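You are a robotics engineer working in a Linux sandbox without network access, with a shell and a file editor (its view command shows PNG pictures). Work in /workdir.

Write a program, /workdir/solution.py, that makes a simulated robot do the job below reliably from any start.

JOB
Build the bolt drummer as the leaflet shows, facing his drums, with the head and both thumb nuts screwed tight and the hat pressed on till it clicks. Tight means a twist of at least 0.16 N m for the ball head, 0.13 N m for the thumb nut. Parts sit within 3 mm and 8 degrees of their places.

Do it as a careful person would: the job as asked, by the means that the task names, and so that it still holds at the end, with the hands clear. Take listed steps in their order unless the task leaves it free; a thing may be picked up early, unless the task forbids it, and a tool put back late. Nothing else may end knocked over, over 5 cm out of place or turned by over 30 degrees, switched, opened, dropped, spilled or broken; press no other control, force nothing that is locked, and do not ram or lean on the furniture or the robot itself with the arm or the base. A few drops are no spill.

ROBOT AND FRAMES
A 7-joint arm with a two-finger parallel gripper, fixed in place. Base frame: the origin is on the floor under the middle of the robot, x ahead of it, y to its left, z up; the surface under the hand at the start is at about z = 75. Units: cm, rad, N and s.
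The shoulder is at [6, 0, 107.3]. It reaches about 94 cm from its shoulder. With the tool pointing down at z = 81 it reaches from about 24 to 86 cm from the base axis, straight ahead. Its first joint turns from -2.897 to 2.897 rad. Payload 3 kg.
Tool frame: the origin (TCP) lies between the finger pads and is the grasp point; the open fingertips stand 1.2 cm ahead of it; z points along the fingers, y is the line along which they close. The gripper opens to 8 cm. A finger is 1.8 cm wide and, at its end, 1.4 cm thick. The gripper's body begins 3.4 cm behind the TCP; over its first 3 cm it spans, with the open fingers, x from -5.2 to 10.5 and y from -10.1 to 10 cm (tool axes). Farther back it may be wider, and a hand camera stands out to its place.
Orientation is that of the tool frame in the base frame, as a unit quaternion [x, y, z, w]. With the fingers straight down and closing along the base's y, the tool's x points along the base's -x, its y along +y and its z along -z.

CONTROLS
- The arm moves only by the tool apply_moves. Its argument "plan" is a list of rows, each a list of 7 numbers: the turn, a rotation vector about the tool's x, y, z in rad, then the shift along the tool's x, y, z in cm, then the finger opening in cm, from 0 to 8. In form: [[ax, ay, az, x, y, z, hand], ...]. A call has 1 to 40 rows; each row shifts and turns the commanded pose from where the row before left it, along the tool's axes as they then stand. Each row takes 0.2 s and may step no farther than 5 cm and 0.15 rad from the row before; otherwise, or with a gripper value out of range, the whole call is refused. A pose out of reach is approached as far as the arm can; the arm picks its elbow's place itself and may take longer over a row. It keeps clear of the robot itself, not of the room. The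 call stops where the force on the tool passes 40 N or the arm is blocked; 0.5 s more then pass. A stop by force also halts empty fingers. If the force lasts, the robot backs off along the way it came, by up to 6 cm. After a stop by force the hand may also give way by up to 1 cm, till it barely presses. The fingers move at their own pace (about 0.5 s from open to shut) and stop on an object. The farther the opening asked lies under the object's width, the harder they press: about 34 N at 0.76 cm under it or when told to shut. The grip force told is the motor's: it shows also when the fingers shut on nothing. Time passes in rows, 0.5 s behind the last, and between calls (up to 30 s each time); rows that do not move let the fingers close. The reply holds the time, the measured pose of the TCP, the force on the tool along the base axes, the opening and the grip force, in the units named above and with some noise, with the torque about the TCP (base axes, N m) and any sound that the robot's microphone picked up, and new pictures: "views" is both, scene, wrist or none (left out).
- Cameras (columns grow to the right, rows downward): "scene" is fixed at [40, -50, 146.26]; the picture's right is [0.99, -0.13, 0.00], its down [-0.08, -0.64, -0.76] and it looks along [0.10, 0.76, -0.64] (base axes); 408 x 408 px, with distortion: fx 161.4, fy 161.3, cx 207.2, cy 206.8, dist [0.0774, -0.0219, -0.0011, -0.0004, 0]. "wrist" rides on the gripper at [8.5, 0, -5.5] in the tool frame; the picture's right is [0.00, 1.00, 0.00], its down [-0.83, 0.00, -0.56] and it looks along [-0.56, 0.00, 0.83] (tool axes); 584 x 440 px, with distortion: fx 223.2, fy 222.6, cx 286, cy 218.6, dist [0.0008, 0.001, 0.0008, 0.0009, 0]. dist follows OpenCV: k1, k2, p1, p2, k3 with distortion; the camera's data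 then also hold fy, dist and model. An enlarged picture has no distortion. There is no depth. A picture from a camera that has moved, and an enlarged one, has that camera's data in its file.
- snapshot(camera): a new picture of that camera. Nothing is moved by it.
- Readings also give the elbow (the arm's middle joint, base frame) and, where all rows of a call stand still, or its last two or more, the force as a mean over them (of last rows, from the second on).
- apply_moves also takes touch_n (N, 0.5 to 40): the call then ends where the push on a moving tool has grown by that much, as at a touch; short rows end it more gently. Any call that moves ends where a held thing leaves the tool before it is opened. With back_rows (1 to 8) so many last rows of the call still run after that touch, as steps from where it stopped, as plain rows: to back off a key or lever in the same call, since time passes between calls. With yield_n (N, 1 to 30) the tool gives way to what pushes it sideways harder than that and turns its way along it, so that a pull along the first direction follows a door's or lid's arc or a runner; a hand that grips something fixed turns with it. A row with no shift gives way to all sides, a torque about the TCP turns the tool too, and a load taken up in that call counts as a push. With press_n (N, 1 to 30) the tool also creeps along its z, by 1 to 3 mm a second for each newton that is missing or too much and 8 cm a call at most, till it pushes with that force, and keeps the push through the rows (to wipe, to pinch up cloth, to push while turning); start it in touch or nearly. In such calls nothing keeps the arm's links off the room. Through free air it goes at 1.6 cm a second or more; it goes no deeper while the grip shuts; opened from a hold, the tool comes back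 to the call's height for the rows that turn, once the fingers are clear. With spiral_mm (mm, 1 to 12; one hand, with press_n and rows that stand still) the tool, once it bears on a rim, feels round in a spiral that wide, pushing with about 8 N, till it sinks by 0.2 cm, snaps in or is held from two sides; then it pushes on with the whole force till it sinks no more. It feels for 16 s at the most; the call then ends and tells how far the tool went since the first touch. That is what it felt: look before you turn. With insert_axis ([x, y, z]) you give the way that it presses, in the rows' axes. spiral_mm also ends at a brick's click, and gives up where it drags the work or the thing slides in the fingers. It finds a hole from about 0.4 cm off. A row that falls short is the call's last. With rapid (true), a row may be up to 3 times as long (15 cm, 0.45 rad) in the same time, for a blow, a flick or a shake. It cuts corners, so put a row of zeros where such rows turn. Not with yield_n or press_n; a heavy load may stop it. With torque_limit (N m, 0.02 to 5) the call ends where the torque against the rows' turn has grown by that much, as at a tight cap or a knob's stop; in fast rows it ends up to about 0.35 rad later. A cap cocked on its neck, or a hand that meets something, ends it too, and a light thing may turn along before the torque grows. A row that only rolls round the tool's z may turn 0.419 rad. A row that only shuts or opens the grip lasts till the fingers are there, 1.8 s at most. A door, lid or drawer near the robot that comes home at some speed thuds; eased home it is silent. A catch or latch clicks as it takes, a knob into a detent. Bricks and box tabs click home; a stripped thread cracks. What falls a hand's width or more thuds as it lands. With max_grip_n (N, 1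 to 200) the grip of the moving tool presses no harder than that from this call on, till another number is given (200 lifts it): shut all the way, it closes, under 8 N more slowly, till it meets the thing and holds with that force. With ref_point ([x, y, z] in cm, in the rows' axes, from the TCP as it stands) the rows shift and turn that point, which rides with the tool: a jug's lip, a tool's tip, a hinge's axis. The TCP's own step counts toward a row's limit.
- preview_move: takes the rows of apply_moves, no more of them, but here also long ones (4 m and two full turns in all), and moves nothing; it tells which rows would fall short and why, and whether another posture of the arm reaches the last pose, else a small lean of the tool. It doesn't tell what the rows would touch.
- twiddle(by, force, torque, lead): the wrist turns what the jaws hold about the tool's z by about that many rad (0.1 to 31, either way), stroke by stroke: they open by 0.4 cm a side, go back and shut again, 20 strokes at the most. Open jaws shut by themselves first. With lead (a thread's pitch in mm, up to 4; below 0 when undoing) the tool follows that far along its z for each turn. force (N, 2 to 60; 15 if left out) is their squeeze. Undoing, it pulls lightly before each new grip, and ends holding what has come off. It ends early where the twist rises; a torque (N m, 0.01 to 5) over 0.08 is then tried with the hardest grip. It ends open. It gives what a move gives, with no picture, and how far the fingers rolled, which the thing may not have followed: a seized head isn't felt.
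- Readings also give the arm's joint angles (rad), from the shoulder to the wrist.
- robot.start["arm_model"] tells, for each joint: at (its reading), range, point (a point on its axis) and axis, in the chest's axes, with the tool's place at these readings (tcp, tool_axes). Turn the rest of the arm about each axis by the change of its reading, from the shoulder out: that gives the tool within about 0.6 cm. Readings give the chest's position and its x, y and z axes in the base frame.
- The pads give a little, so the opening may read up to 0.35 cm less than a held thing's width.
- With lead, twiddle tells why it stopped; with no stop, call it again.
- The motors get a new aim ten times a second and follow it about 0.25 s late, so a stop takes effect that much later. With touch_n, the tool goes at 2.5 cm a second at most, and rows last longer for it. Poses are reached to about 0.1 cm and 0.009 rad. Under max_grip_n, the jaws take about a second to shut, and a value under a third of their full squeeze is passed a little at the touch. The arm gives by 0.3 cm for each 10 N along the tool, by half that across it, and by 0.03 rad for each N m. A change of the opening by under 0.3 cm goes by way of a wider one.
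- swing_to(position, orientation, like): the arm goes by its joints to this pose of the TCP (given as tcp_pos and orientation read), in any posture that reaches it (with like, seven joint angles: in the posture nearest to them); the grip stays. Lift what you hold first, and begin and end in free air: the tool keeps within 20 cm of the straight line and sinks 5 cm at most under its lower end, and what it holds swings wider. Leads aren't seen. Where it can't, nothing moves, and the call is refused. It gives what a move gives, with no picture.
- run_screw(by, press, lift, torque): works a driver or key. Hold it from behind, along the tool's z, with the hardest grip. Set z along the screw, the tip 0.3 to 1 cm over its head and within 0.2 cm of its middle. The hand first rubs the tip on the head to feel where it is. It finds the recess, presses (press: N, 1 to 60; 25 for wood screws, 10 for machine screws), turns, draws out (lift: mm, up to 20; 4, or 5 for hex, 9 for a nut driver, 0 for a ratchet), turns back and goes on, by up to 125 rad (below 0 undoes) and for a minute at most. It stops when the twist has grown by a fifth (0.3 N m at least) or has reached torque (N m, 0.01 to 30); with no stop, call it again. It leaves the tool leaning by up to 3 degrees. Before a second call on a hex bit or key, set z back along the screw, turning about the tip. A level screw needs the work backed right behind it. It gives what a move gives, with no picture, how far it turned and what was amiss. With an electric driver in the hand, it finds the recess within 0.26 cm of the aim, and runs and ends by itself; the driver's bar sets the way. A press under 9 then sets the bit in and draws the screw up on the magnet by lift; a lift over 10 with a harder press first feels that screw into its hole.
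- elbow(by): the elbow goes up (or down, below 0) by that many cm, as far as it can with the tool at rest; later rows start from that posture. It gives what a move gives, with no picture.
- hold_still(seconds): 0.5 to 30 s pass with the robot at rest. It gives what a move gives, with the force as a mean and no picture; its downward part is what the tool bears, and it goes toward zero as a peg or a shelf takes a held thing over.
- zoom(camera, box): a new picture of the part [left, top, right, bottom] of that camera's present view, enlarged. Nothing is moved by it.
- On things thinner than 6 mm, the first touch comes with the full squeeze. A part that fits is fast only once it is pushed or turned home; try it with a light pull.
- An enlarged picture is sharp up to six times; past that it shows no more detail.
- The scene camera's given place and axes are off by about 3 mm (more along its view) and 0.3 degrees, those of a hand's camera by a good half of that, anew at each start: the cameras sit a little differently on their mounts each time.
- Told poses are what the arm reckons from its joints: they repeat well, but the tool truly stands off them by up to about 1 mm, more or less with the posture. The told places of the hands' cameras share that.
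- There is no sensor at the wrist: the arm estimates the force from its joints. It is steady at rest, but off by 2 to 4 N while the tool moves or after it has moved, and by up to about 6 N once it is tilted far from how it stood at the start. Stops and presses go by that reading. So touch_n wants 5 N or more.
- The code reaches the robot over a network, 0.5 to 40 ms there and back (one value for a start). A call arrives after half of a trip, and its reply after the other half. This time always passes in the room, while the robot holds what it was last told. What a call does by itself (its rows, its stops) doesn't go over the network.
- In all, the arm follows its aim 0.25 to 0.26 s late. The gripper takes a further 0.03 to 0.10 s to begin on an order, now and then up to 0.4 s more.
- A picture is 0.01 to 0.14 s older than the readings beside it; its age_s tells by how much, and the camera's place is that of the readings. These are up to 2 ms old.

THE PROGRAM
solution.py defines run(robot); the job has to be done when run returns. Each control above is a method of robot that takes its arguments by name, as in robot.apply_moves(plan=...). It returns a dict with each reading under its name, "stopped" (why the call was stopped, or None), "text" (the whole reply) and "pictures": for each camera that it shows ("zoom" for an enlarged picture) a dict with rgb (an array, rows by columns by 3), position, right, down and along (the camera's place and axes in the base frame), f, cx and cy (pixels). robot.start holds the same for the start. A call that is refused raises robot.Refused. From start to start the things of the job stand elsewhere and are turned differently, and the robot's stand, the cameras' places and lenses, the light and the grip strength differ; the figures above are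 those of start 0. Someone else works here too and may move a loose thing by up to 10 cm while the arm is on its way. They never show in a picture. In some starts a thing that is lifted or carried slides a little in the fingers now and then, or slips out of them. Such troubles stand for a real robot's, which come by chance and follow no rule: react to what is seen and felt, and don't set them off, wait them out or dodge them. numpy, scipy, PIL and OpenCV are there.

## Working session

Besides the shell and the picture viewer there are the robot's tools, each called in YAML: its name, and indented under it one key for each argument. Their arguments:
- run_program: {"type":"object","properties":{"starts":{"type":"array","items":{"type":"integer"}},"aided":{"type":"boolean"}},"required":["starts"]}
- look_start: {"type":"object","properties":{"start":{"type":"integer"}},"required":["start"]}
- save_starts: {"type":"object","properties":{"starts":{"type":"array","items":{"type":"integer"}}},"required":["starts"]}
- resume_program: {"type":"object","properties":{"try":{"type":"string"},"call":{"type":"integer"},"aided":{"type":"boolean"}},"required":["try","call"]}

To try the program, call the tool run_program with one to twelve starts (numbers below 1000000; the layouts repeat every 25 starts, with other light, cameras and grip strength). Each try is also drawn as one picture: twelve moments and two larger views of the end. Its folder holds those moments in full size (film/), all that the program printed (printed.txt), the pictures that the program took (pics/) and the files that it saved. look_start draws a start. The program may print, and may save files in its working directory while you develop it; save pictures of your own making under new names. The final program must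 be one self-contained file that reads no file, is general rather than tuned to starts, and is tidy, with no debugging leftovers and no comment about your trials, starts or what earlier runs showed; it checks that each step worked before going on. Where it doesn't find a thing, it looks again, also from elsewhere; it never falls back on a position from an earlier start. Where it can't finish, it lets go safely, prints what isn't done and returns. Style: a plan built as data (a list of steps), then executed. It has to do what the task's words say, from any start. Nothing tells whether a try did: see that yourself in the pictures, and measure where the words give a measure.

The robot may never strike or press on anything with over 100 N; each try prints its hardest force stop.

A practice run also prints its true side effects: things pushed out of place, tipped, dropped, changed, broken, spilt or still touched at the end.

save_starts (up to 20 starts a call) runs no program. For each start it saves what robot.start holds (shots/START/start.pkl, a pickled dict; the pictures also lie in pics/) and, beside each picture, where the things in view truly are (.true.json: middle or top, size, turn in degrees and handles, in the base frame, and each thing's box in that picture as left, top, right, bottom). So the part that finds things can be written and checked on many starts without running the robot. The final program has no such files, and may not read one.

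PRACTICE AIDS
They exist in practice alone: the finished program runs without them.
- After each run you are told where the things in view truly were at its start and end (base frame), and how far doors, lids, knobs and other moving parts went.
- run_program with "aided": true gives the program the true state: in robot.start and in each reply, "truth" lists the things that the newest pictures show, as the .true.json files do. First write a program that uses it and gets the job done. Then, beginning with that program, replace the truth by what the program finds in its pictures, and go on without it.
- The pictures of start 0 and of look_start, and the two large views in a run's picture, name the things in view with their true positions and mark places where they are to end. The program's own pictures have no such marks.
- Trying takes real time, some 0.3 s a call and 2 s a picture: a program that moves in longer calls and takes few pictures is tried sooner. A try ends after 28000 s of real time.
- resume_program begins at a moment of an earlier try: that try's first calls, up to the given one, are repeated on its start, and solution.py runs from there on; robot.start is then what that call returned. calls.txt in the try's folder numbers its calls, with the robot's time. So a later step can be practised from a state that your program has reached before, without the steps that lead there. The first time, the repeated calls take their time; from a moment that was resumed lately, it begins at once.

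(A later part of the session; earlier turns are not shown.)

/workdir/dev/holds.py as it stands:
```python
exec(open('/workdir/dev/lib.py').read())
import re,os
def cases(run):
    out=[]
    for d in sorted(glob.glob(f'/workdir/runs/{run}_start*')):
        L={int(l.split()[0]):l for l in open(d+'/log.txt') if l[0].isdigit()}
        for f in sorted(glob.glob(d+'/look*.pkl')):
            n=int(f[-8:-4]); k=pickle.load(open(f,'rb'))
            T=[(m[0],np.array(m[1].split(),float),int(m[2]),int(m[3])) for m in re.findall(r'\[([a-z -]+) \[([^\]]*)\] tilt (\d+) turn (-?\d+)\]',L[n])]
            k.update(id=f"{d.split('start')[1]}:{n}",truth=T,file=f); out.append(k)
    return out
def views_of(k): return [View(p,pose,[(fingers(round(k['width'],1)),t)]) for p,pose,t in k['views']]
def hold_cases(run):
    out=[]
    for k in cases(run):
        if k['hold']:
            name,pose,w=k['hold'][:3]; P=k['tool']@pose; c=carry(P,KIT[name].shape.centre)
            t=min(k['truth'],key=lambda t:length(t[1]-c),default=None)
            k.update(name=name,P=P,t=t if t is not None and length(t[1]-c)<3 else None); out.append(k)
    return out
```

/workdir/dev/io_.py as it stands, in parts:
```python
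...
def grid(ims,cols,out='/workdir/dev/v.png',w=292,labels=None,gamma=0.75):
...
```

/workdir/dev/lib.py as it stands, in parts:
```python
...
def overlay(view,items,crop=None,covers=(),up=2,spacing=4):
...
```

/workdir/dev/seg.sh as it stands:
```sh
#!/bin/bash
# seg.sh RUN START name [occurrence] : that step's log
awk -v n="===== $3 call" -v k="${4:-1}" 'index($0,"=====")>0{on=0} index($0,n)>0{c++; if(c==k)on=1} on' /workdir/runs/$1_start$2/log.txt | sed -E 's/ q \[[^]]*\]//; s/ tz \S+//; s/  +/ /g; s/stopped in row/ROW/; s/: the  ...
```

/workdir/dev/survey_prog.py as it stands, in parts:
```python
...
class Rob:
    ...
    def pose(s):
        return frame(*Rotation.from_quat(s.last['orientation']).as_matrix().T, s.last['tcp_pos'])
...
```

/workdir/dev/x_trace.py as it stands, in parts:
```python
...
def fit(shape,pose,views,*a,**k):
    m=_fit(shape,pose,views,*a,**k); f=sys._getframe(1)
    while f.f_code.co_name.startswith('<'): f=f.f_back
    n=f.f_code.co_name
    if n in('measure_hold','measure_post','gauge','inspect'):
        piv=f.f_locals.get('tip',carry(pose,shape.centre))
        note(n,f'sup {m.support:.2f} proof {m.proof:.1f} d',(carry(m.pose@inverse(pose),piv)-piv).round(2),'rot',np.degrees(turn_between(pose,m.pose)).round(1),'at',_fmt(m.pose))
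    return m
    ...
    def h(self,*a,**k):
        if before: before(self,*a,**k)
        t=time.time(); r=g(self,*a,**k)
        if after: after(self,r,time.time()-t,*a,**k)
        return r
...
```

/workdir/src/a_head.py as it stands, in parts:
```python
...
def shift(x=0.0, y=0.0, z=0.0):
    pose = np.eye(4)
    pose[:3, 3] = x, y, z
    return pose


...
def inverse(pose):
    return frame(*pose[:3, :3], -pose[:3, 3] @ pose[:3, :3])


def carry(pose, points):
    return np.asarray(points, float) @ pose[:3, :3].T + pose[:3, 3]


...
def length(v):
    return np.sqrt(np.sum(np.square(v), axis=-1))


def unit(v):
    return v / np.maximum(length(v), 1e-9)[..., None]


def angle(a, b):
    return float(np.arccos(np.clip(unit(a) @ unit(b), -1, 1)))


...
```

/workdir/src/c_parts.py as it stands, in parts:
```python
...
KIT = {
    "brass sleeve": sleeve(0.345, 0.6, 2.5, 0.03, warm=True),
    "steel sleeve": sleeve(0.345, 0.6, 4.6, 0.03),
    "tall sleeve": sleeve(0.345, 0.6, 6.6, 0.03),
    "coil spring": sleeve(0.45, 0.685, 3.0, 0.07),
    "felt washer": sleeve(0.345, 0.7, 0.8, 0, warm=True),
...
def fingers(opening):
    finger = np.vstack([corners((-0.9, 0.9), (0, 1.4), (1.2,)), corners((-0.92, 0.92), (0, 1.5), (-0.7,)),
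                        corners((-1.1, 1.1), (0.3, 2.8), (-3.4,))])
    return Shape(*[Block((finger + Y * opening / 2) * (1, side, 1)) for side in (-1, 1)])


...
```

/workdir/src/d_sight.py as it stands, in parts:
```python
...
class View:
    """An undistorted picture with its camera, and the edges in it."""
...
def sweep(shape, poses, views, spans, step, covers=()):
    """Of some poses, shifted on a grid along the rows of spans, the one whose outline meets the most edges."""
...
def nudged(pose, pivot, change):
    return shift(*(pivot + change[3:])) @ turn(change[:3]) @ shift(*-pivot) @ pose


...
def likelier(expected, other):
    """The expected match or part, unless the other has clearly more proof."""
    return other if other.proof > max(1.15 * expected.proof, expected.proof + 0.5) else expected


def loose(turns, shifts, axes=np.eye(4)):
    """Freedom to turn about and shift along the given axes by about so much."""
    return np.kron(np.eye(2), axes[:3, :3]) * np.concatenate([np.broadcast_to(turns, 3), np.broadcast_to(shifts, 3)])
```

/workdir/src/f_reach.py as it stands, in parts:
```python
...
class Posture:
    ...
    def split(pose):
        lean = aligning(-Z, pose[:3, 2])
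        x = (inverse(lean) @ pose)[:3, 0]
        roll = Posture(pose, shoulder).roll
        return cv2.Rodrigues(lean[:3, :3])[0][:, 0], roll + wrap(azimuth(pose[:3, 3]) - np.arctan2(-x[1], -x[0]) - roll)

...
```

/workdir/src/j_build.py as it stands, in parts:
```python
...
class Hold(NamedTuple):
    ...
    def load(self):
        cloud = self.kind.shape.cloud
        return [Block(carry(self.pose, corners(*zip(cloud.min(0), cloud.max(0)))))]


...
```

```bash
cd /workdir; export OMP_NUM_THREADS=1 OPENBLAS_NUM_THREADS=1; cat > dev/t4.py <<'E'
exec(open('/workdir/dev/holds.py').read())
H=hold_cases('030'); pickle.dump([{k:v for k,v in h.items()} for h in H],open('/tmp/H.pkl','wb'))
ims=[];labs=[]
for k in H:
    if k['name']=='felt washer':
        v=views_of(k)[1]; c=carry(k['P'],KIT[k['name']].shape.centre)
        print(k['id'],round(k['width'],2),'pred',c.round(2),'true',k['t'] and (k['t'][1],k['t'][2]),'lean',round(np.degrees(angle(k['tool'][:3,2],-Z))),'held at',carry(k['hold'][1],Z*.4).round(2))
        ims.append(overlay(v,[(KIT[k['name']].shape,k['P'])],crop=2.2)); labs.append(k['id'])
grid(ims[:10],5,labels=labs,w=240)
E
python3 dev/t4.py
```

```text
0:519 1.11 pred [-8.19  6.62 85.44] true (array([-8.2 ,  6.69, 85.42]), 0) lean 7 held at [0.03 0.03 0.57]
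13:504 1.1 pred [-8.24  6.63 85.44] true (array([-8.25,  6.64, 85.42]), 0) lean 15 held at [ 0.01 -0.    0.51]
16:435 1.12 pred [-8.23  6.59 85.54] true (array([-8.26,  6.62, 85.53]), 2) lean 7 held at [-0.17 -0.    0.4 ]
18:516 1.12 pred [-8.24  6.61 85.5 ] true (array([-8.21,  6.67, 85.4 ]), 2) lean 7 held at [0.   0.03 0.49]
19:574 1.14 pred [-8.2   6.7  85.59] true (array([-8.23,  6.69, 85.53]), 0) lean 7 held at [-0.02  0.01  0.48]
22:498 1.12 pred [-8.25  6.63 85.48] true (array([-8.18,  6.63, 85.29]), 0) lean 8 held at [-0.05  0.02  0.53]
3:448 1.1 pred [-8.15  6.58 85.42] true (array([-8.16,  6.52, 85.32]), 1) lean 0 held at [0.07 0.01 0.49]
4:516 1.24 pred [-8.22  6.62 85.52] true (array([-8.23,  6.66, 85.62]), 21) lean 15 held at [-0.01 -0.03  0.76]
5:480 1.09 pred [-8.25  6.56 85.42] true (array([-8.4 ,  6.54, 85.21]), 1) lean 15 held at [-0.03 -0.03  0.82]
```

View /workdir/dev/v.png

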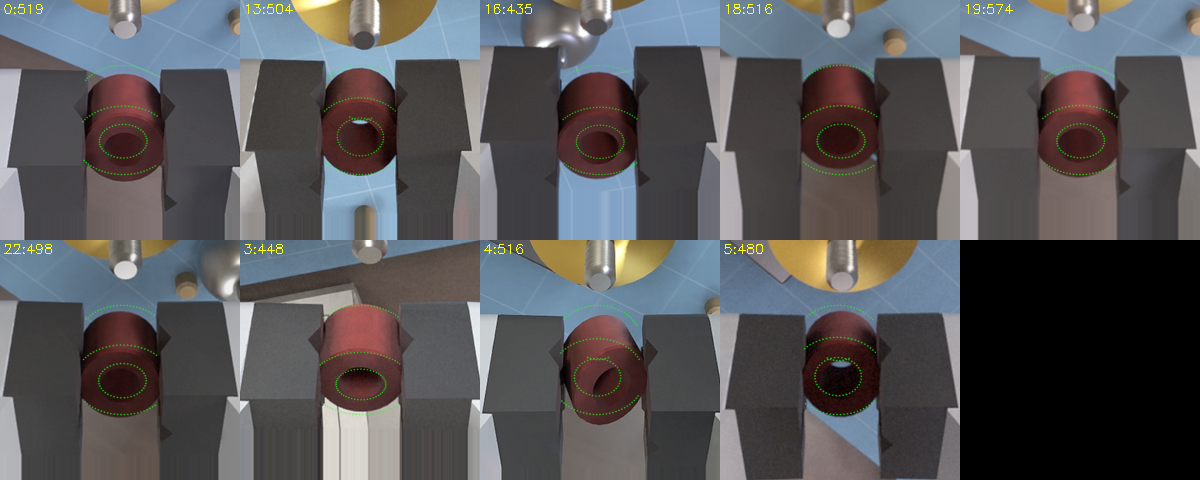

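```bash
cd /workdir; export OMP_NUM_THREADS=1 OPENBLAS_NUM_THREADS=1; cat > dev/t5.py <<'E'
exec(open('/workdir/dev/holds.py').read())
import time
H=pickle.load(open('/tmp/H.pkl','rb'))
def contact(k):
    kind=KIT[k['name']]; P=k['hold'][1]
    c=[carry(P@a,np.array(p.middle,float)) for p in [*kind.pinches,*kind.handles] if abs(p.width-k['hold'][2])<.01 for a in kind.alike]
    return min(c,key=lambda c:length(c-[0,0,.6]))
def new(k,both):
    tool,shape=k['tool'],KIT[k['name']].shape
    views=[View(p,tool@inverse(t)@pose,[(fingers(round(k['width'],1)),tool)]) for p,pose,t in k['views']][0 if both else 1:]
    pad=carry(tool,contact(k)); y=tool[:3,1]; down=-Z+y*y[2]
    P=k['P']
    guesses=[shift(*0.35*down)@nudged(P,pad,np.append(y*s,np.zeros(3))) for s in np.arange(-0.7,0.71,0.07)]
    swept=sweep(shape,guesses,views,[0.45*down],0.08)
    fr=loose((0.02,0.06,0.02),(0.1,0.03,0.1),tool)
    ms=[fit(shape,p,views,fr,0.2,pivot=pad) for p in (P,swept)]
    return likelier(*ms),ms
R=[]
for k in H:
    if k['t'] is None: continue
    shape=KIT[k['name']].shape; out=[]
    for both in (0,1):
        m,ms=new(k,both); pose=m.pose if m.support>.2 else k['P']
        e=carry(pose,shape.centre)-k['t'][1]; tilt=np.degrees(angle(pose[:3,2],Z))
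        out.append((e,tilt,m.support,m is ms[1]))
    e0=carry(k['P'],shape.centre)-k['t'][1]
    R.append((k['id'],k['name'],e0,k['t'][2],out))
pickle.dump(R,open('/tmp/R.pkl','wb'))
for i,n,e0,tt,out in R:
    if max(length(o[0][:2]) for o in out)>.22 or any(o[3] for o in out) or any(min(abs(o[1]-tt),abs(180-o[1]-tt))>5 for o in out):
        print(i,n,'e0',e0.round(2),'tilt',tt,*[f'| {o[0].round(2)} t{o[1]:.0f} s{o[2]:.2f} {"SW" if o[3] else ""}' for o in out])
for b in (0,1): print(np.percentile([length(r[4][b][0][:2]) for r in R],[50,90,98]))
print(np.percentile([length(r[2][:2]) for r in R],[50,90,98]))
E
time python3 dev/t5.py
```

```text
0:221 ball bearing e0 [ 0.1  -0.06  0.05] tilt 165 | [ 0.03 -0.03  0.15] t83 s0.81  | [ 0.03 -0.03  0.15] t83 s0.81 
0:238 ball bearing e0 [0.04 0.04 0.14] tilt 161 | [ 0.02 -0.01  0.13] t90 s0.82  | [ 0.02 -0.01  0.13] t90 s0.82 
0:519 felt washer e0 [ 0.01 -0.07  0.02] tilt 0 | [ 0.01 -0.1   0.14] t41 s0.36 SW | [ 0.01 -0.1   0.14] t41 s0.36 SW
13:211 ball bearing e0 [ 0.02 -0.03  0.14] tilt 45 | [-0.07 -0.01  0.08] t90 s0.81  | [-0.07 -0.01  0.08] t90 s0.81 
16:155 ball bearing e0 [ 0.11 -0.01  0.06] tilt 15 | [ 0.11 -0.03  0.01] t90 s0.76  | [ 0.11 -0.04  0.01] t90 s0.77 
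16:435 felt washer e0 [ 0.03 -0.03  0.01] tilt 2 | [ 0.09 -0.02  0.1 ] t44 s0.42 SW | [ 0.09 -0.02  0.1 ] t44 s0.42 SW
18:136 long nut e0 [-0.34 -0.3   0.07] tilt 90 | [-0.32 -0.4  -0.72] t110 s0.30 SW | [-0.32 -0.4  -0.72] t110 s0.30 SW
18:154 long nut e0 [ 0.12 -0.09  0.01] tilt 180 | [ 0.23 -0.04  0.03] t176 s0.55 SW | [ 0.23 -0.04  0.03] t176 s0.55 SW
18:193 ball bearing e0 [ 0.01 -0.01  0.1 ] tilt 1 | [-0.   -0.03  0.13] t90 s0.73  | [-0.   -0.03  0.13] t90 s0.73 
18:384 coil spring e0 [-0.02 -0.09  0.02] tilt 1 | [-0.06  0.01 -0.01] t3 s0.50 SW | [-0.06  0.01 -0.01] t3 s0.50 SW
18:471 large cymbal e0 [-0.07 -0.06  0.02] tilt 19 | [-0.05 -0.02  0.09] t19 s0.56 SW | [-0.05 -0.02  0.09] t19 s0.56 SW
18:481 large cymbal e0 [-0.39 -0.25 -0.14] tilt 26 | [-0.19 -0.12  0.  ] t28 s0.34 SW | [-0.19 -0.12  0.  ] t28 s0.34 SW
18:492 large cymbal e0 [0.06 0.01 0.03] tilt 22 | [-0.03 -0.02  0.1 ] t22 s0.58 SW | [-0.03 -0.02  0.1 ] t22 s0.58 SW
19:238 ball bearing e0 [0.02 0.04 0.05] tilt 0 | [ 0.01 -0.01  0.12] t90 s0.74  | [ 0.01 -0.01  0.12] t90 s0.74 
19:456 coil spring e0 [ 0.02  0.21 -0.13] tilt 1 | [ 0.01  0.22 -0.1 ] t0 s0.51  | [ 0.01  0.22 -0.09] t0 s0.51 
19:469 coil spring e0 [ 0.04  0.27 -0.09] tilt 1 | [ 0.02  0.27 -0.09] t0 s0.49  | [ 0.02  0.27 -0.09] t0 s0.50 
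2:164 ball bearing e0 [-0.06 -0.02  0.13] tilt 0 | [-0.1   0.02  0.17] t90 s0.78  | [-0.1   0.02  0.17] t90 s0.78 
22:147 ball bearing e0 [-0.12 -0.01  0.2 ] tilt 1 | [-0.14  0.04  0.21] t90 s0.78  | [-0.14  0.04  0.21] t90 s0.78 
22:193 six-sided drum e0 [-0.17 -0.02  0.51] tilt 7 | [-0.14 -0.01  0.2 ] t8 s0.64 SW | [-0.14 -0.01  0.2 ] t8 s0.64 SW
3:150 ball bearing e0 [-0.06  0.05  0.12] tilt 6 | [-0.03  0.01  0.1 ] t90 s0.78  | [-0.03  0.01  0.1 ] t90 s0.78 
4:168 ball bearing e0 [0.17 0.02 0.04] tilt 107 | [0.08 0.04 0.1 ] t83 s0.80  | [0.08 0.04 0.1 ] t83 s0.80 
4:188 ball bearing e0 [-0.06 -0.06  0.2 ] tilt 108 | [-0.05  0.02  0.18] t90 s0.86  | [-0.05  0.02  0.18] t90 s0.86 
4:516 felt washer e0 [ 0.01 -0.04 -0.1 ] tilt 21 | [ 0.01 -0.04 -0.1 ] t0 s0.14  | [ 0.01 -0.04 -0.1 ] t0 s0.14 
5:188 ball bearing e0 [0.08 0.01 0.13] tilt 33 | [ 0.04 -0.01  0.14] t91 s0.72  | [ 0.04 -0.01  0.14] t91 s0.72 
5:357 coil spring e0 [ 0.02 -0.03  0.22] tilt 0 | [-0.02  0.08  0.16] t5 s0.43 SW | [-0.02  0.09  0.16] t5 s0.45 SW
9:151 ball bearing e0 [-0.04 -0.09  0.1 ] tilt 15 | [-0.05 -0.11  0.1 ] t90 s0.79  | [-0.05 -0.11  0.11] t90 s0.79 
[0.073 0.145 0.223]
[0.072 0.144 0.219]
[0.078 0.165 0.23 ]
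real	1m21.990s
user	1m20.193s
sys	0m1.716s
```

```bash
cd /workdir; export OMP_NUM_THREADS=1 OPENBLAS_NUM_THREADS=1; cat > dev/t6.py <<'E'
exec(open('/workdir/dev/t5.py').read().split('R=[]')[0])
ims=[];labs=[]
for k in H:
    if k['name']=='felt washer' or k['id'] in('18:136','19:456','18:481'):
        m,ms=new(k,0); print(k['id'],[(round(x.support,2),round(x.proof,1),round(np.degrees(angle(x.pose[:3,2],Z)))) for x in ms])
        if k['id'] in('0:519','16:435','18:136','19:456','18:481','4:516'):
            v=views_of(k)[1]; sh=KIT[k['name']].shape
            ims.append(overlay(v,[(sh,ms[0].pose),(sh,ms[1].pose)],crop=1.5)); labs.append(k['id'])
grid(ims,3,labels=labs,w=360)
E
python3 dev/t6.py
```

```text
0:519 [(0.38, 0.0, 2), (0.36, 0.7, 41)]
13:504 [(0.34, 0.3, 2), (0.29, 0.0, 26)]
16:435 [(0.34, 0.3, 2), (0.42, 1.0, 44)]
18:136 [(0.22, 0.0, 89), (0.3, 2.5, 110)]
18:481 [(0.07, -4.8, 2), (0.34, 0.3, 28)]
18:516 [(0.31, 0.1, 4), (0.33, 0.1, 4)]
19:456 [(0.51, 4.0, 0), (0.51, 4.0, 0)]
19:574 [(0.38, 0.6, 2), (0.33, 0.5, 2)]
22:498 [(0.33, 0.4, 2), (0.13, -0.3, 41)]
3:448 [(0.37, 0.0, 2), (0.24, 0.0, 0)]
4:516 [(0.14, -0.4, 1), (0.2, 0.0, 32)]
5:480 [(0.23, 0.0, 1), (0.26, 0.0, 27)]
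```

View /workdir/dev/v.png

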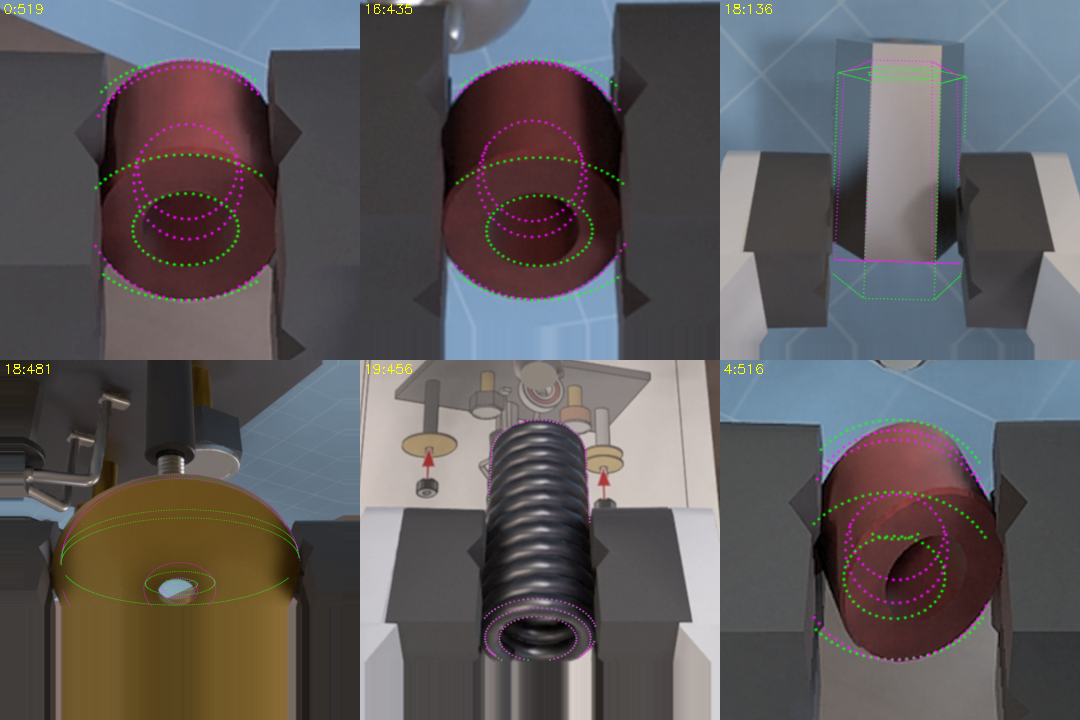

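```bash
cd /workdir; export OMP_NUM_THREADS=1 OPENBLAS_NUM_THREADS=1; cat > dev/t7.py <<'E'
exec(open('/workdir/dev/holds.py').read())
H={k['id']:k for k in pickle.load(open('/tmp/H.pkl','rb'))}; R=pickle.load(open('/tmp/R.pkl','rb'))
for n in KIT:
    rows=[]
    for i,m,e0,tt,out in R:
        if m==n:
            T=H[i]['tool']; f=unit(T[:3,0]*[1,1,0]); B=np.array([f,np.cross(Z,f),Z]); rows.append(np.r_[B@e0,B@out[0][0]])
    rows=np.array(rows); print(f'{n:15s}',len(rows),'mean',rows.mean(0).round(2),'sd',rows.std(0).round(2))
E
python3 dev/t7.py; W=170 dev/seg.sh 030 19 "coil spring" | grep -v "apply 2 t"| cut -c1-150
```

```text
brass sleeve    25 mean [0.05 0.01 0.13 0.01 0.   0.13] sd [0.07 0.06 0.09 0.05 0.06 0.07]
steel sleeve    11 mean [ 0.04  0.01  0.13  0.01 -0.    0.11] sd [0.06 0.06 0.04 0.05 0.07 0.04]
tall sleeve     11 mean [ 0.07  0.    0.14 -0.01 -0.01  0.11] sd [0.06 0.03 0.05 0.05 0.05 0.04]
coil spring     13 mean [-0.01  0.01  0.07 -0.07 -0.01  0.08] sd [0.11 0.06 0.11 0.09 0.05 0.1 ]
felt washer     9 mean [ 0.02 -0.    0.07 -0.01 -0.01  0.07] sd [0.05 0.05 0.09 0.09 0.05 0.1 ]
wide washer     11 mean [ 0.04 -0.02  0.12 -0.03 -0.03  0.11] sd [0.05 0.07 0.05 0.05 0.06 0.04]
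small cymbal    20 mean [ 0.04 -0.01  0.11  0.02 -0.01  0.11] sd [0.07 0.05 0.06 0.06 0.05 0.05]
large cymbal    12 mean [-0.01  0.    0.07 -0.02 -0.01  0.1 ] sd [0.15 0.05 0.09 0.07 0.04 0.06]
thumb nut       0 mean nan sd nan
long nut        16 mean [ 0.03 -0.01  0.11  0.05  0.    0.08] sd [0.15 0.06 0.09 0.16 0.05 0.21]
ball bearing    13 mean [ 0.03 -0.01  0.11  0.02 -0.02  0.13] sd [0.06 0.06 0.05 0.04 0.06 0.05]
copper drum     11 mean [ 0.01  0.01  0.08  0.   -0.01  0.11] sd [0.05 0.04 0.07 0.05 0.05 0.06]
six-sided drum  11 mean [ 0.02  0.    0.17  0.02 -0.02  0.14] sd [0.02 0.08 0.12 0.02 0.05 0.04]
leg nut         17 mean [ 0.04 -0.    0.12  0.03 -0.02  0.14] sd [0.11 0.05 0.07 0.07 0.06 0.05]
arm nut         10 mean [ 0.03  0.03  0.19 -0.01  0.03  0.18] sd [0.06 0.07 0.15 0.1  0.06 0.06]
ball head       0 mean nan sd nan
hat             0 mean nan sd nan
 # ===== coil spring call 432 real 1536 clock 734.0
 # plan coil spring cost 0.0 w 1.37 lean 0 direct t 0.1
 # inspect coil spring [23.6 12.46 75.56] z[ 0. -0. 1.] yaw -0.0
433 apply 14 t 737.6 [23.65 18.9 88.64] w 3.83 f [ 0. 0. -1.] 
434 zoom [coil spring [23.57 12.52 77.03] tilt 0 turn -131]
435 apply 5 t 739.2 [23.56 12.4 86.44] w 3.83 f [-1. 1. 0.] 
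436 apply 3 t 740.3 [23.6 12.54 83.38] w 3.83 f [-0. 1. 1.] 
437 zoom [coil spring [23.57 12.52 77.03] tilt 0 turn -131]
 # inspect sup 0.31 proof 2.6 d [-0. 0. 0.] rot [-0. -0. -0.] at [23.61 12.48 75.64] z[-0. -0. 1.] yaw -0.0
 # seen [23.61 12.48 75.64] z[-0. -0. 1.] yaw -0.0 sup 0.41 proof 8.1
438 apply 5 t 742.6 [23.64 12.45 80.9 ] w 3.0 f [-1. -0. -1.] 
440 apply 9 touch_n=7 t 745.8 [23.59 12.56 78.3 ] w 3.0 f [-2. 0. 0.] 
441 apply 2 max_grip_n=20 t 747.7 [23.59 12.57 78.3 ] w 1.31 f [-1. 0. 1.] 
442 apply 4 t 749.0 [23.58 12.53 79.85] w 1.31 f [-1. 1. 0.] 
 # picked w 1.31 force 20.6
 # seating lean 0 h 0 [-0.01 8.88 83.7 ]
443 apply 19 t 753.4 [-0.13 15.31 94.89] w 1.31 f [ 0. -2. -1.] 
444 zoom [coil spring [-0.13 15.28 93.63] tilt 0 turn -130]
445 apply 6 t 755.1 [ 0.07 8.94 93.18] w 1.31 f [-0. 1. -0.] 
447 zoom [coil spring [-0.02 8.78 89.63] tilt 0 turn -130]
 # measure_hold sup 0.45 proof 3.2 d [ 0.01 0.02 -0. ] rot [ 1.1 -0.1 0. ] at [ 0.03 8.81 88.24] z[-0. -0.02 1. ] yaw -0.0
 # measure_hold sup 0.48 proof 3.8 d [ 0. -0.01 -0.03] rot [-0.8 0.1 -0. ] at [ 0.02 9. 88.02] z[0. 0.01 1. ] yaw -0.0
 # measure_post sup 0.50 proof 6.6 d [0.02 0.02 0.04] rot [-0.1 -0. 0. ] at [ 0.03 -0.12 0.05] z[-0. 0. 1.] yaw 0.0
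 # measure_post sup 0.50 proof 6.6 d [ 0.02 -0.03 0.04] rot [-0.1 -0. 0. ] at [ 0.03 -0.13 0.05] z[-0. 0. 1.] yaw 0.0
 # seating lean 1 h 0 [-0.02 8.6 83.93]
448 apply 5 t 758.4 [-0.03 8.61 89.88] w 1.31 f [ 0. 1. -1.] 
449 apply 10 touch_n=7 t 760.5 [ 0.01 8.63 89.22] w 1.31 f [-2. 0. 2.] ROW 8 TOUCH
450 apply 4 touch_n=7 t 761.8 [ 0.01 8.64 89.22] w 1.3 f [-0. 1. 2.] ROW 4 TOUCH
451 apply 3 t 762.9 [-0.1 8.6 91.07] w 1.3 f [1. 0. 0.] 
 # seating lean 1 h 0 [-0.02 8.6 83.93]
452 apply 7 t 764.8 [ 0.03 15.04 95.26] w 1.3 f [0. 1. 2.] 
453 zoom [coil spring [ 0.05 15.06 94.03] tilt 1 turn -130]
454 apply 6 t 766.5 [-0. 8.59 93.6 ] w 1.3 f [0. 2. 1.] 
456 zoom [coil spring [-0.04 8.66 89.83] tilt 1 turn -130]
 # measure_hold sup 0.51 proof 3.9 d [-0. 0.01 0.03] rot [ 0.2 0.3 -0. ] at [-0.04 8.89 88.23] z[ 0. -0. 1.] yaw -0.1
 # measure_hold sup 0.43 proof 3.1 d [-0.01 -0.02 0.02] rot [0.5 0.5 0. ] at [-0.05 9.07 88.13] z[ 0.01 -0.01 1. ] yaw -0.0
 # measure_post sup 0.52 proof 6.5 d [-0.02 0.02 0.06] rot [-0.1 -0. 0. ] at [-0.01 -0.15 0.07] z[-0. 0. 1.] yaw 0.0
 # measure_post sup 0.52 proof 6.5 d [-0.02 -0.04 0.06] rot [-0.1 -0. 0. ] at [-0.01 -0.16 0.07] z[-0. 0. 1.] yaw 0.0
 # seating lean 1 h 0 [-0.02 8.6 83.89]
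457 apply 5 t 770.0 [-0. 8.45 89.85] w 1.3 f [-0. 2. -0.] 
462 apply 10 touch_n=7 t 776.2 [ 0.02 8.53 89.22] w 1.3 f [ 0. -0. 2.] ROW 10 TOUCH
463 apply 4 touch_n=7 t 777.6 [ 0.02 8.54 89.22] w 1.3 f [ 0. -1. 0.] ROW 4 TOUCH
464 apply 3 t 778.7 [-0.03 8.46 91. ] w 1.3 f [-0. 2. 2.] 
 # seating lean 1 h 0 [-0.02 8.6 83.89]
465 apply 7 t 780.6 [-0.04 15.1 95.18] w 1.3 f [-0. 2. 1.] 
466 zoom [coil spring [-0.03 15.04 93.93] tilt 1 turn -129]
467 apply 6 t 782.4 [-0.04 8.59 93.54] w 1.3 f [ 0. -1. 2.] 
469 zoom [coil spring [-0.02 8.54 89.83] tilt 1 turn -129]
 # measure_hold sup 0.49 proof 3.7 d [-0.02 0. 0. ] rot [-0.1 0.1 0.1] at [-0.02 8.81 88.24] z[0.01 0. 1. ] yaw 0.0
 # measure_hold sup 0.48 proof 3.5 d [-0.03 -0.03 0.01] rot [-1.4 0.4 0.3] at [-0.04 8.9 88.08] z[0.01 0.1 1. ] yaw 0.1
 # measure_post sup 0.53 proof 7.4 d [ 0. -0. 0.04] rot [-0.1 -0. -0. ] at [ 0.03 -0.15 0.05] z[-0. 0. 1.] yaw -0.0
 # measure_post sup 0.53 proof 7.4 d [ 0. -0. 0.04] rot [-0.1 -0. -0. ] at [ 0.03 -0.15 0.05] z[-0. 0. 1.] yaw -0.0
 # seating lean 1 h 0 [-0.01 8.59 83.89]
470 apply 5 t 785.6 [-0.06 8.69 89.81] w 1.3 f [1. 0. 2.] 
475 apply 10 touch_n=7 t 791.8 [-0.01 8.78 88.83] w 1.3 f [2. 1. 2.] 
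476 apply 17 touch_n=7 t 795.7 [ 0. 8.82 83.97] w 1.3 f [5. 4. 3.] 
478 apply 4 t 798.5 [ 0.02 8.65 85.33] w 2.2 f [0. 2. 1.] 
479 apply 5 t 800.0 [-0.01 8.57 92.13] w 2.2 f [ 1. 0. -0.] 
480 zoom [coil spring [-0.03 8.84 82.53] tilt 2 turn -129]
 # gauge sup 0.59 proof 3.4 d [0.03 0.01 0.09] rot [ 0.3 -0.1 -0. ] at [ 0.03 8.82 81.14] z[-0. -0.01 1. ] yaw -0.0
 # gauge sup 0.58 proof 3.3 d [0.03 0.01 0.09] rot [ 0.3 -0.1 -0. ] at [ 0.03 8.82 81.14] z[-0. -0.01 1. ] yaw -0.0
 # GAUGE coil spring 0.09 [ 0.3 -0.1 -0. ]/workdir/dev/t7.py:8: RuntimeWarning: Mean of empty slice.
  rows=np.array(rows); print(f'{n:15s}',len(rows),'mean',rows.mean(0).round(2),'sd',rows.std(0).round(2))
numpy/_core/_methods.py:144: RuntimeWarning: invalid value encountered in scalar divide
  ret = ret.dtype.type(ret / rcount)
numpy/_core/_methods.py:222: RuntimeWarning: Degrees of freedom <= 0 for slice
  ret = _var(a, axis=axis, dtype=dtype, out=out, ddof=ddof,
numpy/_core/_methods.py:180: RuntimeWarning: invalid value encountered in divide
  arrmean = um.true_divide(arrmean, div, out=arrmean,
numpy/_core/_methods.py:214: RuntimeWarning: invalid value encountered in scalar divide
  ret = ret.dtype.type(ret / rcount)
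```

```bash
cd /workdir; for s in 0 3 18; do W=150 dev/seg.sh 030 $s "felt washer" | grep "zoom\|gauge\|GAUGE\|measure_hold" | tail -6; tail -3 runs/030_start$s/log.txt | grep -o "\[felt[^]]*\][^]]*\]" | head -1; done; W=150 dev/seg.sh 030 4 "thumb nut" | sed -n 14,44p; grep -h GAUGE runs/030_start*/log.txt | awk '{for(i=3;i<=NF;i++) if($i ~ /^(None|-?[0-9]+\.[0-9]+)$/){v=$i;break}; n=$3" "$4; if(v=="None"|| v>0.22 || v<-0.17) print n,v}'
```

```text
 # measure_hold sup 0.37 proof 0.0 d [-0.06 0.11 0.04] rot [-1.6 -0.5 -0. ] at [-8.25 6.72 85.08] z[-0.01 0.03 1. ] yaw 14.9
 # measure_hold sup 0.43 proof 0.7 d [-0.03 0.02 0.01] rot [-1.1 -0. 0.2] at [-8.67 7.41 84.43] z[ 0.03 -0.04 1. ] yaw 15.1
530 zoom [felt washer [-7.51 5.62 81.52] tilt 19 turn 13]
 # gauge sup 0.11 proof -1.1 d [-0.01 0.02 0.24] rot [-0.3 -0.1 -0. ] at [-8.22 6.62 81.59] z[-0. 0. 1.] yaw 15.0
 # gauge sup 0.11 proof -1.1 d [ 0. 0. -0.02] rot [-0. 0. -0.] at [-8.21 6.6 81.62] z[-0. 0. 1.] yaw 15.0
 # GAUGE felt washer None [ 0. -0. 15.]
[felt washer [-6.69  3.62 76.92] tilt 180 turn 38]
 # measure_hold sup 0.36 proof 0.0 d [ 0.01 0.03 -0.05] rot [ 0.9 -1.5 -0. ] at [-8.14 6.59 84.96] z[0.01 0.03 1. ] yaw -135.2
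 # measure_hold sup 0.42 proof 0.6 d [0.02 0.03 0.03] rot [ 0.4 -0.7 -0.2] at [-7.84 7.63 84.24] z[-0.01 -0.05 1. ] yaw -135.4
458 zoom [felt washer [-8.58 5.32 81.42] tilt 19 turn -141]
 # gauge sup 0.09 proof -0.9 d [0.01 0.01 0.15] rot [ 0.1 -0.3 -0. ] at [-8.2 6.61 81.5 ] z[0. 0.01 1. ] yaw -135.0
 # gauge sup 0.09 proof -0.9 d [ 0.01 -0. -0.01] rot [-0. -0.2 0. ] at [-8.2 6.6 81.51] z[0. 0. 1.] yaw -135.0
 # GAUGE felt washer None [ 0. -0. -135.]
[felt washer [-8.99  3.38 76.92] tilt 180 turn 112]
 # measure_hold sup 0.29 proof 0.1 d [ 0. -0.02 -0.06] rot [-4.1 -0.9 -0. ] at [-8.22 6.57 85.04] z[-0.05 0.06 1. ] yaw 30.0
 # measure_hold sup 0.43 proof 0.8 d [ 0.01 0.01 -0. ] rot [-0.4 -0.3 -0.1] at [-8.75 7.12 84.4 ] z[-0. 0. 1.] yaw 29.9
527 zoom [felt washer [-6.36 3.76 77. ] tilt 0 turn 27]
 # gauge sup 0.06 proof -0.8 d [ 0.01 0. -0.05] rot [0. 0.2 0. ] at [-8.2 6.6 81.3] z[0. 0. 1.] yaw 30.0
 # gauge sup 0.10 proof -1.2 d [-0. 0. -0.01] rot [-0.2 -0.1 -0. ] at [-8.21 6.6 81.69] z[-0. 0. 1.] yaw 30.0
 # GAUGE felt washer None [-0. -0. 30.]
[felt washer [-6.18  3.79 77.  ] tilt 0 turn 26]
692 apply 2 max_grip_n=20 t 1107.0 [-5.2 -3.6 77.12] w 1.7 f [-1. -2. 2.] 
693 apply 4 t 1108.3 [-5.18 -3.6 78.63] w 1.7 f [ 1. -1. 1.] 
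 # picked w 1.7 force 20.0
 # seating lean 0 h 0 [-8.26 6.53 84.33]
694 apply 14 t 1111.6 [-12.75 11.03 90.62] w 1.7 f [-0. -2. 1.] 
695 zoom
696 apply 6 t 1113.4 [-8.23 6.53 89.03] w 1.7 f [ 1. -1. 0.] 
697 apply 2 t 1114.3 [-8.37 6.58 86.45] w 1.7 f [ 1. -0. 2.] 
698 zoom
 # measure_hold sup 0.14 proof -0.7 d [-0.05 0.01 0.04] rot [0.8 0.4 0. ] at [-8.38 6.66 85.05] z[ 0.02 -0. 1. ] yaw 44.8
 # measure_hold sup 0.28 proof 0.6 d [-0.02 -0.07 -0.01] rot [-4.2 0.7 0.6] at [-9.03 7.26 84.47] z[ 0.06 -0.03 1. ] yaw 45.5
 # measure_post sup 0.58 proof 22.1 d [0.04 0.02 0.04] rot [0.1 0. 0. ] at [0.04 0.11 0.03] z[ 0. -0. 1.] yaw 0.0
 # measure_post sup 0.66 proof 28.4 d [ 0.01 -0.04 0.06] rot [ 0. -0.1 0. ] at [0.18 0.08 0.06] z[-0. -0. 1.] yaw 0.0
 # seating lean 4 h 0 [-7.67 5.99 84.93]
699 apply 6 t 1117.5 [-7.61 6.01 85.89] w 1.7 f [ 2. -1. -0.] 
700 apply 2 t 1118.4 [-7.66 5.93 85.9 ] w 1.7 f [ 2. -1. 0.] 
701 apply 2 t 1119.3 [-7.7 6. 85.92] w 1.7 f [ 2. -1. 1.] 
702 apply 9 touch_n=7 t 1121.6 [-7.62 5.92 84.96] w 1.7 f [ 2. -0. 2.] 
703 apply 1 touch_n=7 t 1122.3 [-7.71 5.99 84.95] w 1.7 f [1. 0. 2.] 
704 apply 2 t 1123.6 [-7.68 6.07 84.93] w 2.6 f [1. 0. 2.] 
705 apply 4 t 1125.0 [-7.68 6.04 86.42] w 2.6 f [ 1. -1. 2.] 
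706 apply 2 t 1125.9 [-7.66 6.08 87.46] w 2.6 f [ 0. -1. 1.] 
707 zoom
 # gauge sup 0.06 proof -2.1 d [ 0. 0. -0.07] rot [-0.1 -0. -0. ] at [-8.21 6.6 82.2 ] z[-0. 0. 1.] yaw 45.0
 # gauge sup 0.08 proof -1.5 d [-0.01 -0.01 -0.05] rot [-0.4 -0.3 0. ] at [-8.22 6.59 81.98] z[-0.01 0. 1. ] yaw 45.0
 # GAUGE thumb nut None [-0. -0. 45.]
 # RECOVER Setback('it is not on its post')
708 apply 3 t 1127.2 [-7.66 6.05 90.52] w 2.6 f [ 1. -0. 1.] 
 # plan thumb nut None t 2.9
 # inspect thumb nut [ -2.99 -12.6 75.57] z[-0. 0. 1.] yaw -0.0
709 apply 9 t 1132.8 [-3.66 -1.17 88.03] w 7.96 f [ 1. -1. 1.] 
felt washer None
ball head 0.44
small cymbal None
thumb nut 0.67
thumb nut 0.61
ball head 0.48
thumb nut 0.68
thumb nut 0.67
ball head 0.52
thumb nut 0.67
thumb nut 0.68
large cymbal None
felt washer None
ball head 0.49
small cymbal -0.65
thumb nut 0.74
thumb nut 0.7
thumb nut -0.24
ball head 0.48
thumb nut 0.68
thumb nut 0.6
ball head 0.52
thumb nut 0.69
thumb nut 0.68
felt washer None
ball head 0.48
small cymbal -0.71
thumb nut 0.6
thumb nut 0.59
ball head 0.47
thumb nut None
ball head 0.52
thumb nut 0.76
```

```bash
cd /workdir; grep -h -B2 "GAUGE" runs/030_start*/log.txt | awk '/gauge sup/{s=$4; p=$6; if(s>m){m=s;pp=p}} /GAUGE/{n=$3" "$4; a[n]=a[n]" "m; m=0} END{for(k in a) print k":"a[k]}' | sort
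```

```text
arm nut: 0.59 0.57 0.52 0.53 0.56 0.57 0.56 0.57 0.47
ball bearing: 0.82 0.77 0.75 0.72 0.75 0.73 0.78 0.73 0.83 0.68 0.76
ball head: 0.48 0.51 0.39 0.44 0.46 0.45 0.31 0.41 0.42 0.42 0.45 0.44 0.45 0.44 0.40 0.40 0.45 0.47 0.40 0.39 0.30
brass sleeve: 0.78 0.65 0.66 0.61 0.70 0.62 0.67 0.60 0.68 0.60 0.73 0.59 0.62 0.68 0.62 0.62 0.81 0.80 0.55 0.51 0.72 0.66 0.65
coil spring: 0.63 0.61 0.57 0.58 0.59 0.55 0.60 0.62 0.47 0.57 0.44
copper drum: 0.71 0.74 0.76 0.75 0.76 0.73 0.74 0.69 0.73 0.66 0.74
felt washer: 0.11 0.78 0.71 0.10 0.71 0.68 0.09 0.77 0.65
hat 0.01: 0.60 0.66
hat 0.02: 0.67 0.63 0.61
hat 0.04: 0.65
hat 0.06: 0.68
hat 0.0: 0.59 0.51
large cymbal: 0.75 0.73 0.70 0.11 0.71 0.69 0.70 0.77 0.62
leg nut: 0.48 0.41 0.39 0.33 0.38 0.36 0.40 0.38 0.40 0.35 0.40
long nut: 0.71 0.73 0.69 0.64 0.54 0.72 0.71 0.56 0.76 0.28 0.72
six-sided drum: 0.73 0.65 0.71 0.66 0.69 0.68 0.72 0.66 0.74 0.61 0.72
small cymbal: 0.71 0.06 0.68 0.73 0.68 0.69 0.65 0.31 0.65 0.73 0.71 0.69 0.74 0.67 0.52 0.68 0.76 0.57 0.66 0.70
steel sleeve: 0.73 0.40 0.38 0.68 0.37 0.61 0.55 0.47 0.50 0.44 0.60
tall sleeve: 0.61 0.54 0.43 0.26 0.56 0.41 0.38 0.37 0.41 0.29 0.49
thumb nut: 0.51 0.41 0.39 0.45 0.46 0.45 0.41 0.38 0.44 0.43 0.42 0.42 0.41 0.37 0.34 0.24 0.25 0.43 0.48 0.47 0.36 0.46 0.48 0.43 0.41 0.45 0.37 0.41 0.39 0.52 0.42 0.39 0.42 0.41 0.08 0.41 0.33
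wide washer: 0.80 0.60 0.68 0.65 0.66 0.73 0.77 0.76 0.74 0.54 0.62
```

```bash
cd /workdir; export OMP_NUM_THREADS=1 OPENBLAS_NUM_THREADS=1; cat > dev/t6.py <<'E'
exec(open('/workdir/dev/t5.py').read().split('R=[]')[0])
ims=[];labs=[]
for k in H:
    if k['name'] in('thumb nut','hat','ball head'):
        m,ms=new(k,0); sh=KIT[k['name']].shape
        print(k['id'],k['name'],[(round(x.support,2),round(x.proof,1),round(np.degrees(angle(x.pose[:3,2],Z))),(carry(x.pose,sh.centre)-carry(k['P'],sh.centre)).round(2).tolist()) for x in ms])
        if k['name']=='thumb nut' and ms[0].support<.33 or k['id']=='4:698':
            v=views_of(k)[1]
            ims.append(overlay(v,[(sh,ms[0].pose),(sh,ms[1].pose)],crop=1.5)); labs.append(k['id'])
grid(ims[:8],4,labels=labs,w=280)
E
python3 dev/t6.py
```

```text
0:546 ball head [(0.41, 3.3, 1, [-0.07, -0.03, 0.0]), (0.5, 5.2, 3, [-0.06, -0.02, 0.0])]
0:681 hat [(0.67, 5.7, 0, [-0.02, 0.03, 0.0]), (0.67, 5.8, 0, [-0.02, 0.03, 0.0])]
0:703 thumb nut [(0.48, 4.3, 0, [-0.02, -0.04, 0.02]), (0.49, 4.5, 0, [-0.01, -0.05, 0.03])]
0:839 thumb nut [(0.46, 4.3, 0, [0.02, 0.0, -0.0]), (0.46, 4.2, 0, [0.02, -0.0, 0.0])]
13:529 ball head [(0.43, 4.0, 3, [0.01, 0.02, 0.01]), (0.43, 4.0, 3, [0.01, 0.02, 0.01])]
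13:643 hat [(0.6, 4.9, 0, [-0.05, 0.04, -0.09]), (0.6, 4.9, 0, [-0.05, 0.04, -0.1])]
13:667 thumb nut [(0.45, 4.0, 1, [-0.0, -0.0, 0.04]), (0.4, 3.0, 3, [-0.04, 0.05, 0.02])]
13:780 thumb nut [(0.44, 3.8, 0, [0.01, -0.03, -0.02]), (0.29, 1.7, 6, [0.02, -0.03, 0.11])]
16:462 ball head [(0.48, 4.7, 0, [0.01, 0.08, 0.01]), (0.48, 4.7, 0, [0.01, 0.08, 0.01])]
16:729 hat [(0.64, 5.0, 1, [0.05, 0.08, -0.02]), (0.64, 5.0, 1, [0.05, 0.08, -0.01])]
16:754 thumb nut [(0.43, 3.5, 0, [0.0, 0.04, 0.03]), (0.38, 2.6, 6, [-0.05, 0.09, 0.01])]
16:943 thumb nut [(0.42, 3.1, 1, [0.0, 0.05, 0.02]), (0.24, 0.2, 6, [-0.02, 0.06, 0.13])]
18:566 ball head [(0.48, 4.8, 3, [-0.01, -0.02, 0.04]), (0.48, 4.8, 3, [-0.01, -0.02, 0.04])]
18:689 hat [(0.65, 7.3, 0, [-0.06, -0.05, -0.04]), (0.65, 7.3, 0, [-0.06, -0.05, -0.04])]
18:715 thumb nut [(0.43, 3.7, 1, [0.04, 0.03, 0.02]), (0.42, 3.7, 1, [0.03, 0.0, 0.03])]
18:842 thumb nut [(0.44, 3.8, 1, [-0.03, 0.01, 0.01]), (0.38, 3.0, 7, [-0.05, 0.09, 0.05])]
19:603 ball head [(0.44, 4.0, 3, [0.03, 0.03, 0.07]), (0.44, 4.0, 3, [0.03, 0.02, 0.08])]
19:761 hat [(0.56, 5.9, 1, [0.0, 0.1, -0.06]), (0.56, 5.9, 0, [0.0, 0.1, -0.06])]
19:787 thumb nut [(0.45, 3.6, 1, [0.09, -0.07, 0.04]), (0.45, 3.6, 1, [0.08, -0.08, 0.06])]
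19:895 thumb nut [(0.39, 3.1, 0, [0.05, -0.04, 0.04]), (0.4, 3.2, 0, [0.04, -0.05, 0.06])]
22:521 ball head [(0.48, 4.5, 1, [0.01, -0.02, 0.02]), (0.48, 4.5, 1, [0.01, -0.03, 0.02])]
22:642 hat [(0.68, 6.6, 1, [-0.12, 0.03, -0.03]), (0.68, 6.6, 1, [-0.11, 0.03, -0.03])]
22:670 thumb nut [(0.1, -1.1, 0, [0.01, 0.04, 0.07]), (0.11, -1.3, 28, [0.02, 0.03, -0.1])]
22:782 thumb nut [(0.43, 3.6, 0, [-0.07, 0.02, 0.02]), (0.2, 0.0, 16, [0.0, 0.04, 0.11])]
3:472 ball head [(0.42, 3.7, 0, [0.04, -0.05, 0.02]), (0.42, 3.6, 0, [0.04, -0.05, 0.01])]
3:587 hat [(0.62, 6.3, 1, [0.09, -0.11, -0.01]), (0.17, 0.0, 39, [0.14, 0.07, -0.08])]
3:609 thumb nut [(0.48, 4.5, 1, [-0.09, -0.02, -0.02]), (0.47, 4.4, 1, [-0.09, -0.02, -0.01])]
3:733 thumb nut [(0.43, 3.7, 0, [0.01, -0.0, -0.06]), (0.43, 3.7, 0, [0.01, 0.01, -0.06])]
4:542 ball head [(0.47, 4.7, 2, [-0.03, 0.01, -0.02]), (0.47, 4.8, 2, [-0.03, 0.01, -0.02])]
4:673 hat [(0.72, 8.4, 1, [0.01, 0.06, -0.1]), (0.72, 8.4, 1, [0.01, 0.06, -0.1])]
4:698 thumb nut [(0.15, -0.4, 1, [-0.06, 0.01, 0.04]), (0.18, 0.0, 3, [-0.05, -0.02, 0.09])]
5:502 ball head [(0.35, 2.7, 4, [0.03, 0.05, -0.01]), (0.35, 2.8, 5, [0.03, 0.03, -0.0])]
5:624 hat [(0.61, 7.2, 1, [-0.11, 0.06, -0.02]), (0.19, 0.0, 27, [-0.06, 0.05, 0.01])]
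5:704 thumb nut [(0.46, 4.0, 1, [-0.06, -0.03, 0.01]), (0.46, 3.9, 1, [-0.05, -0.03, 0.01])]
```

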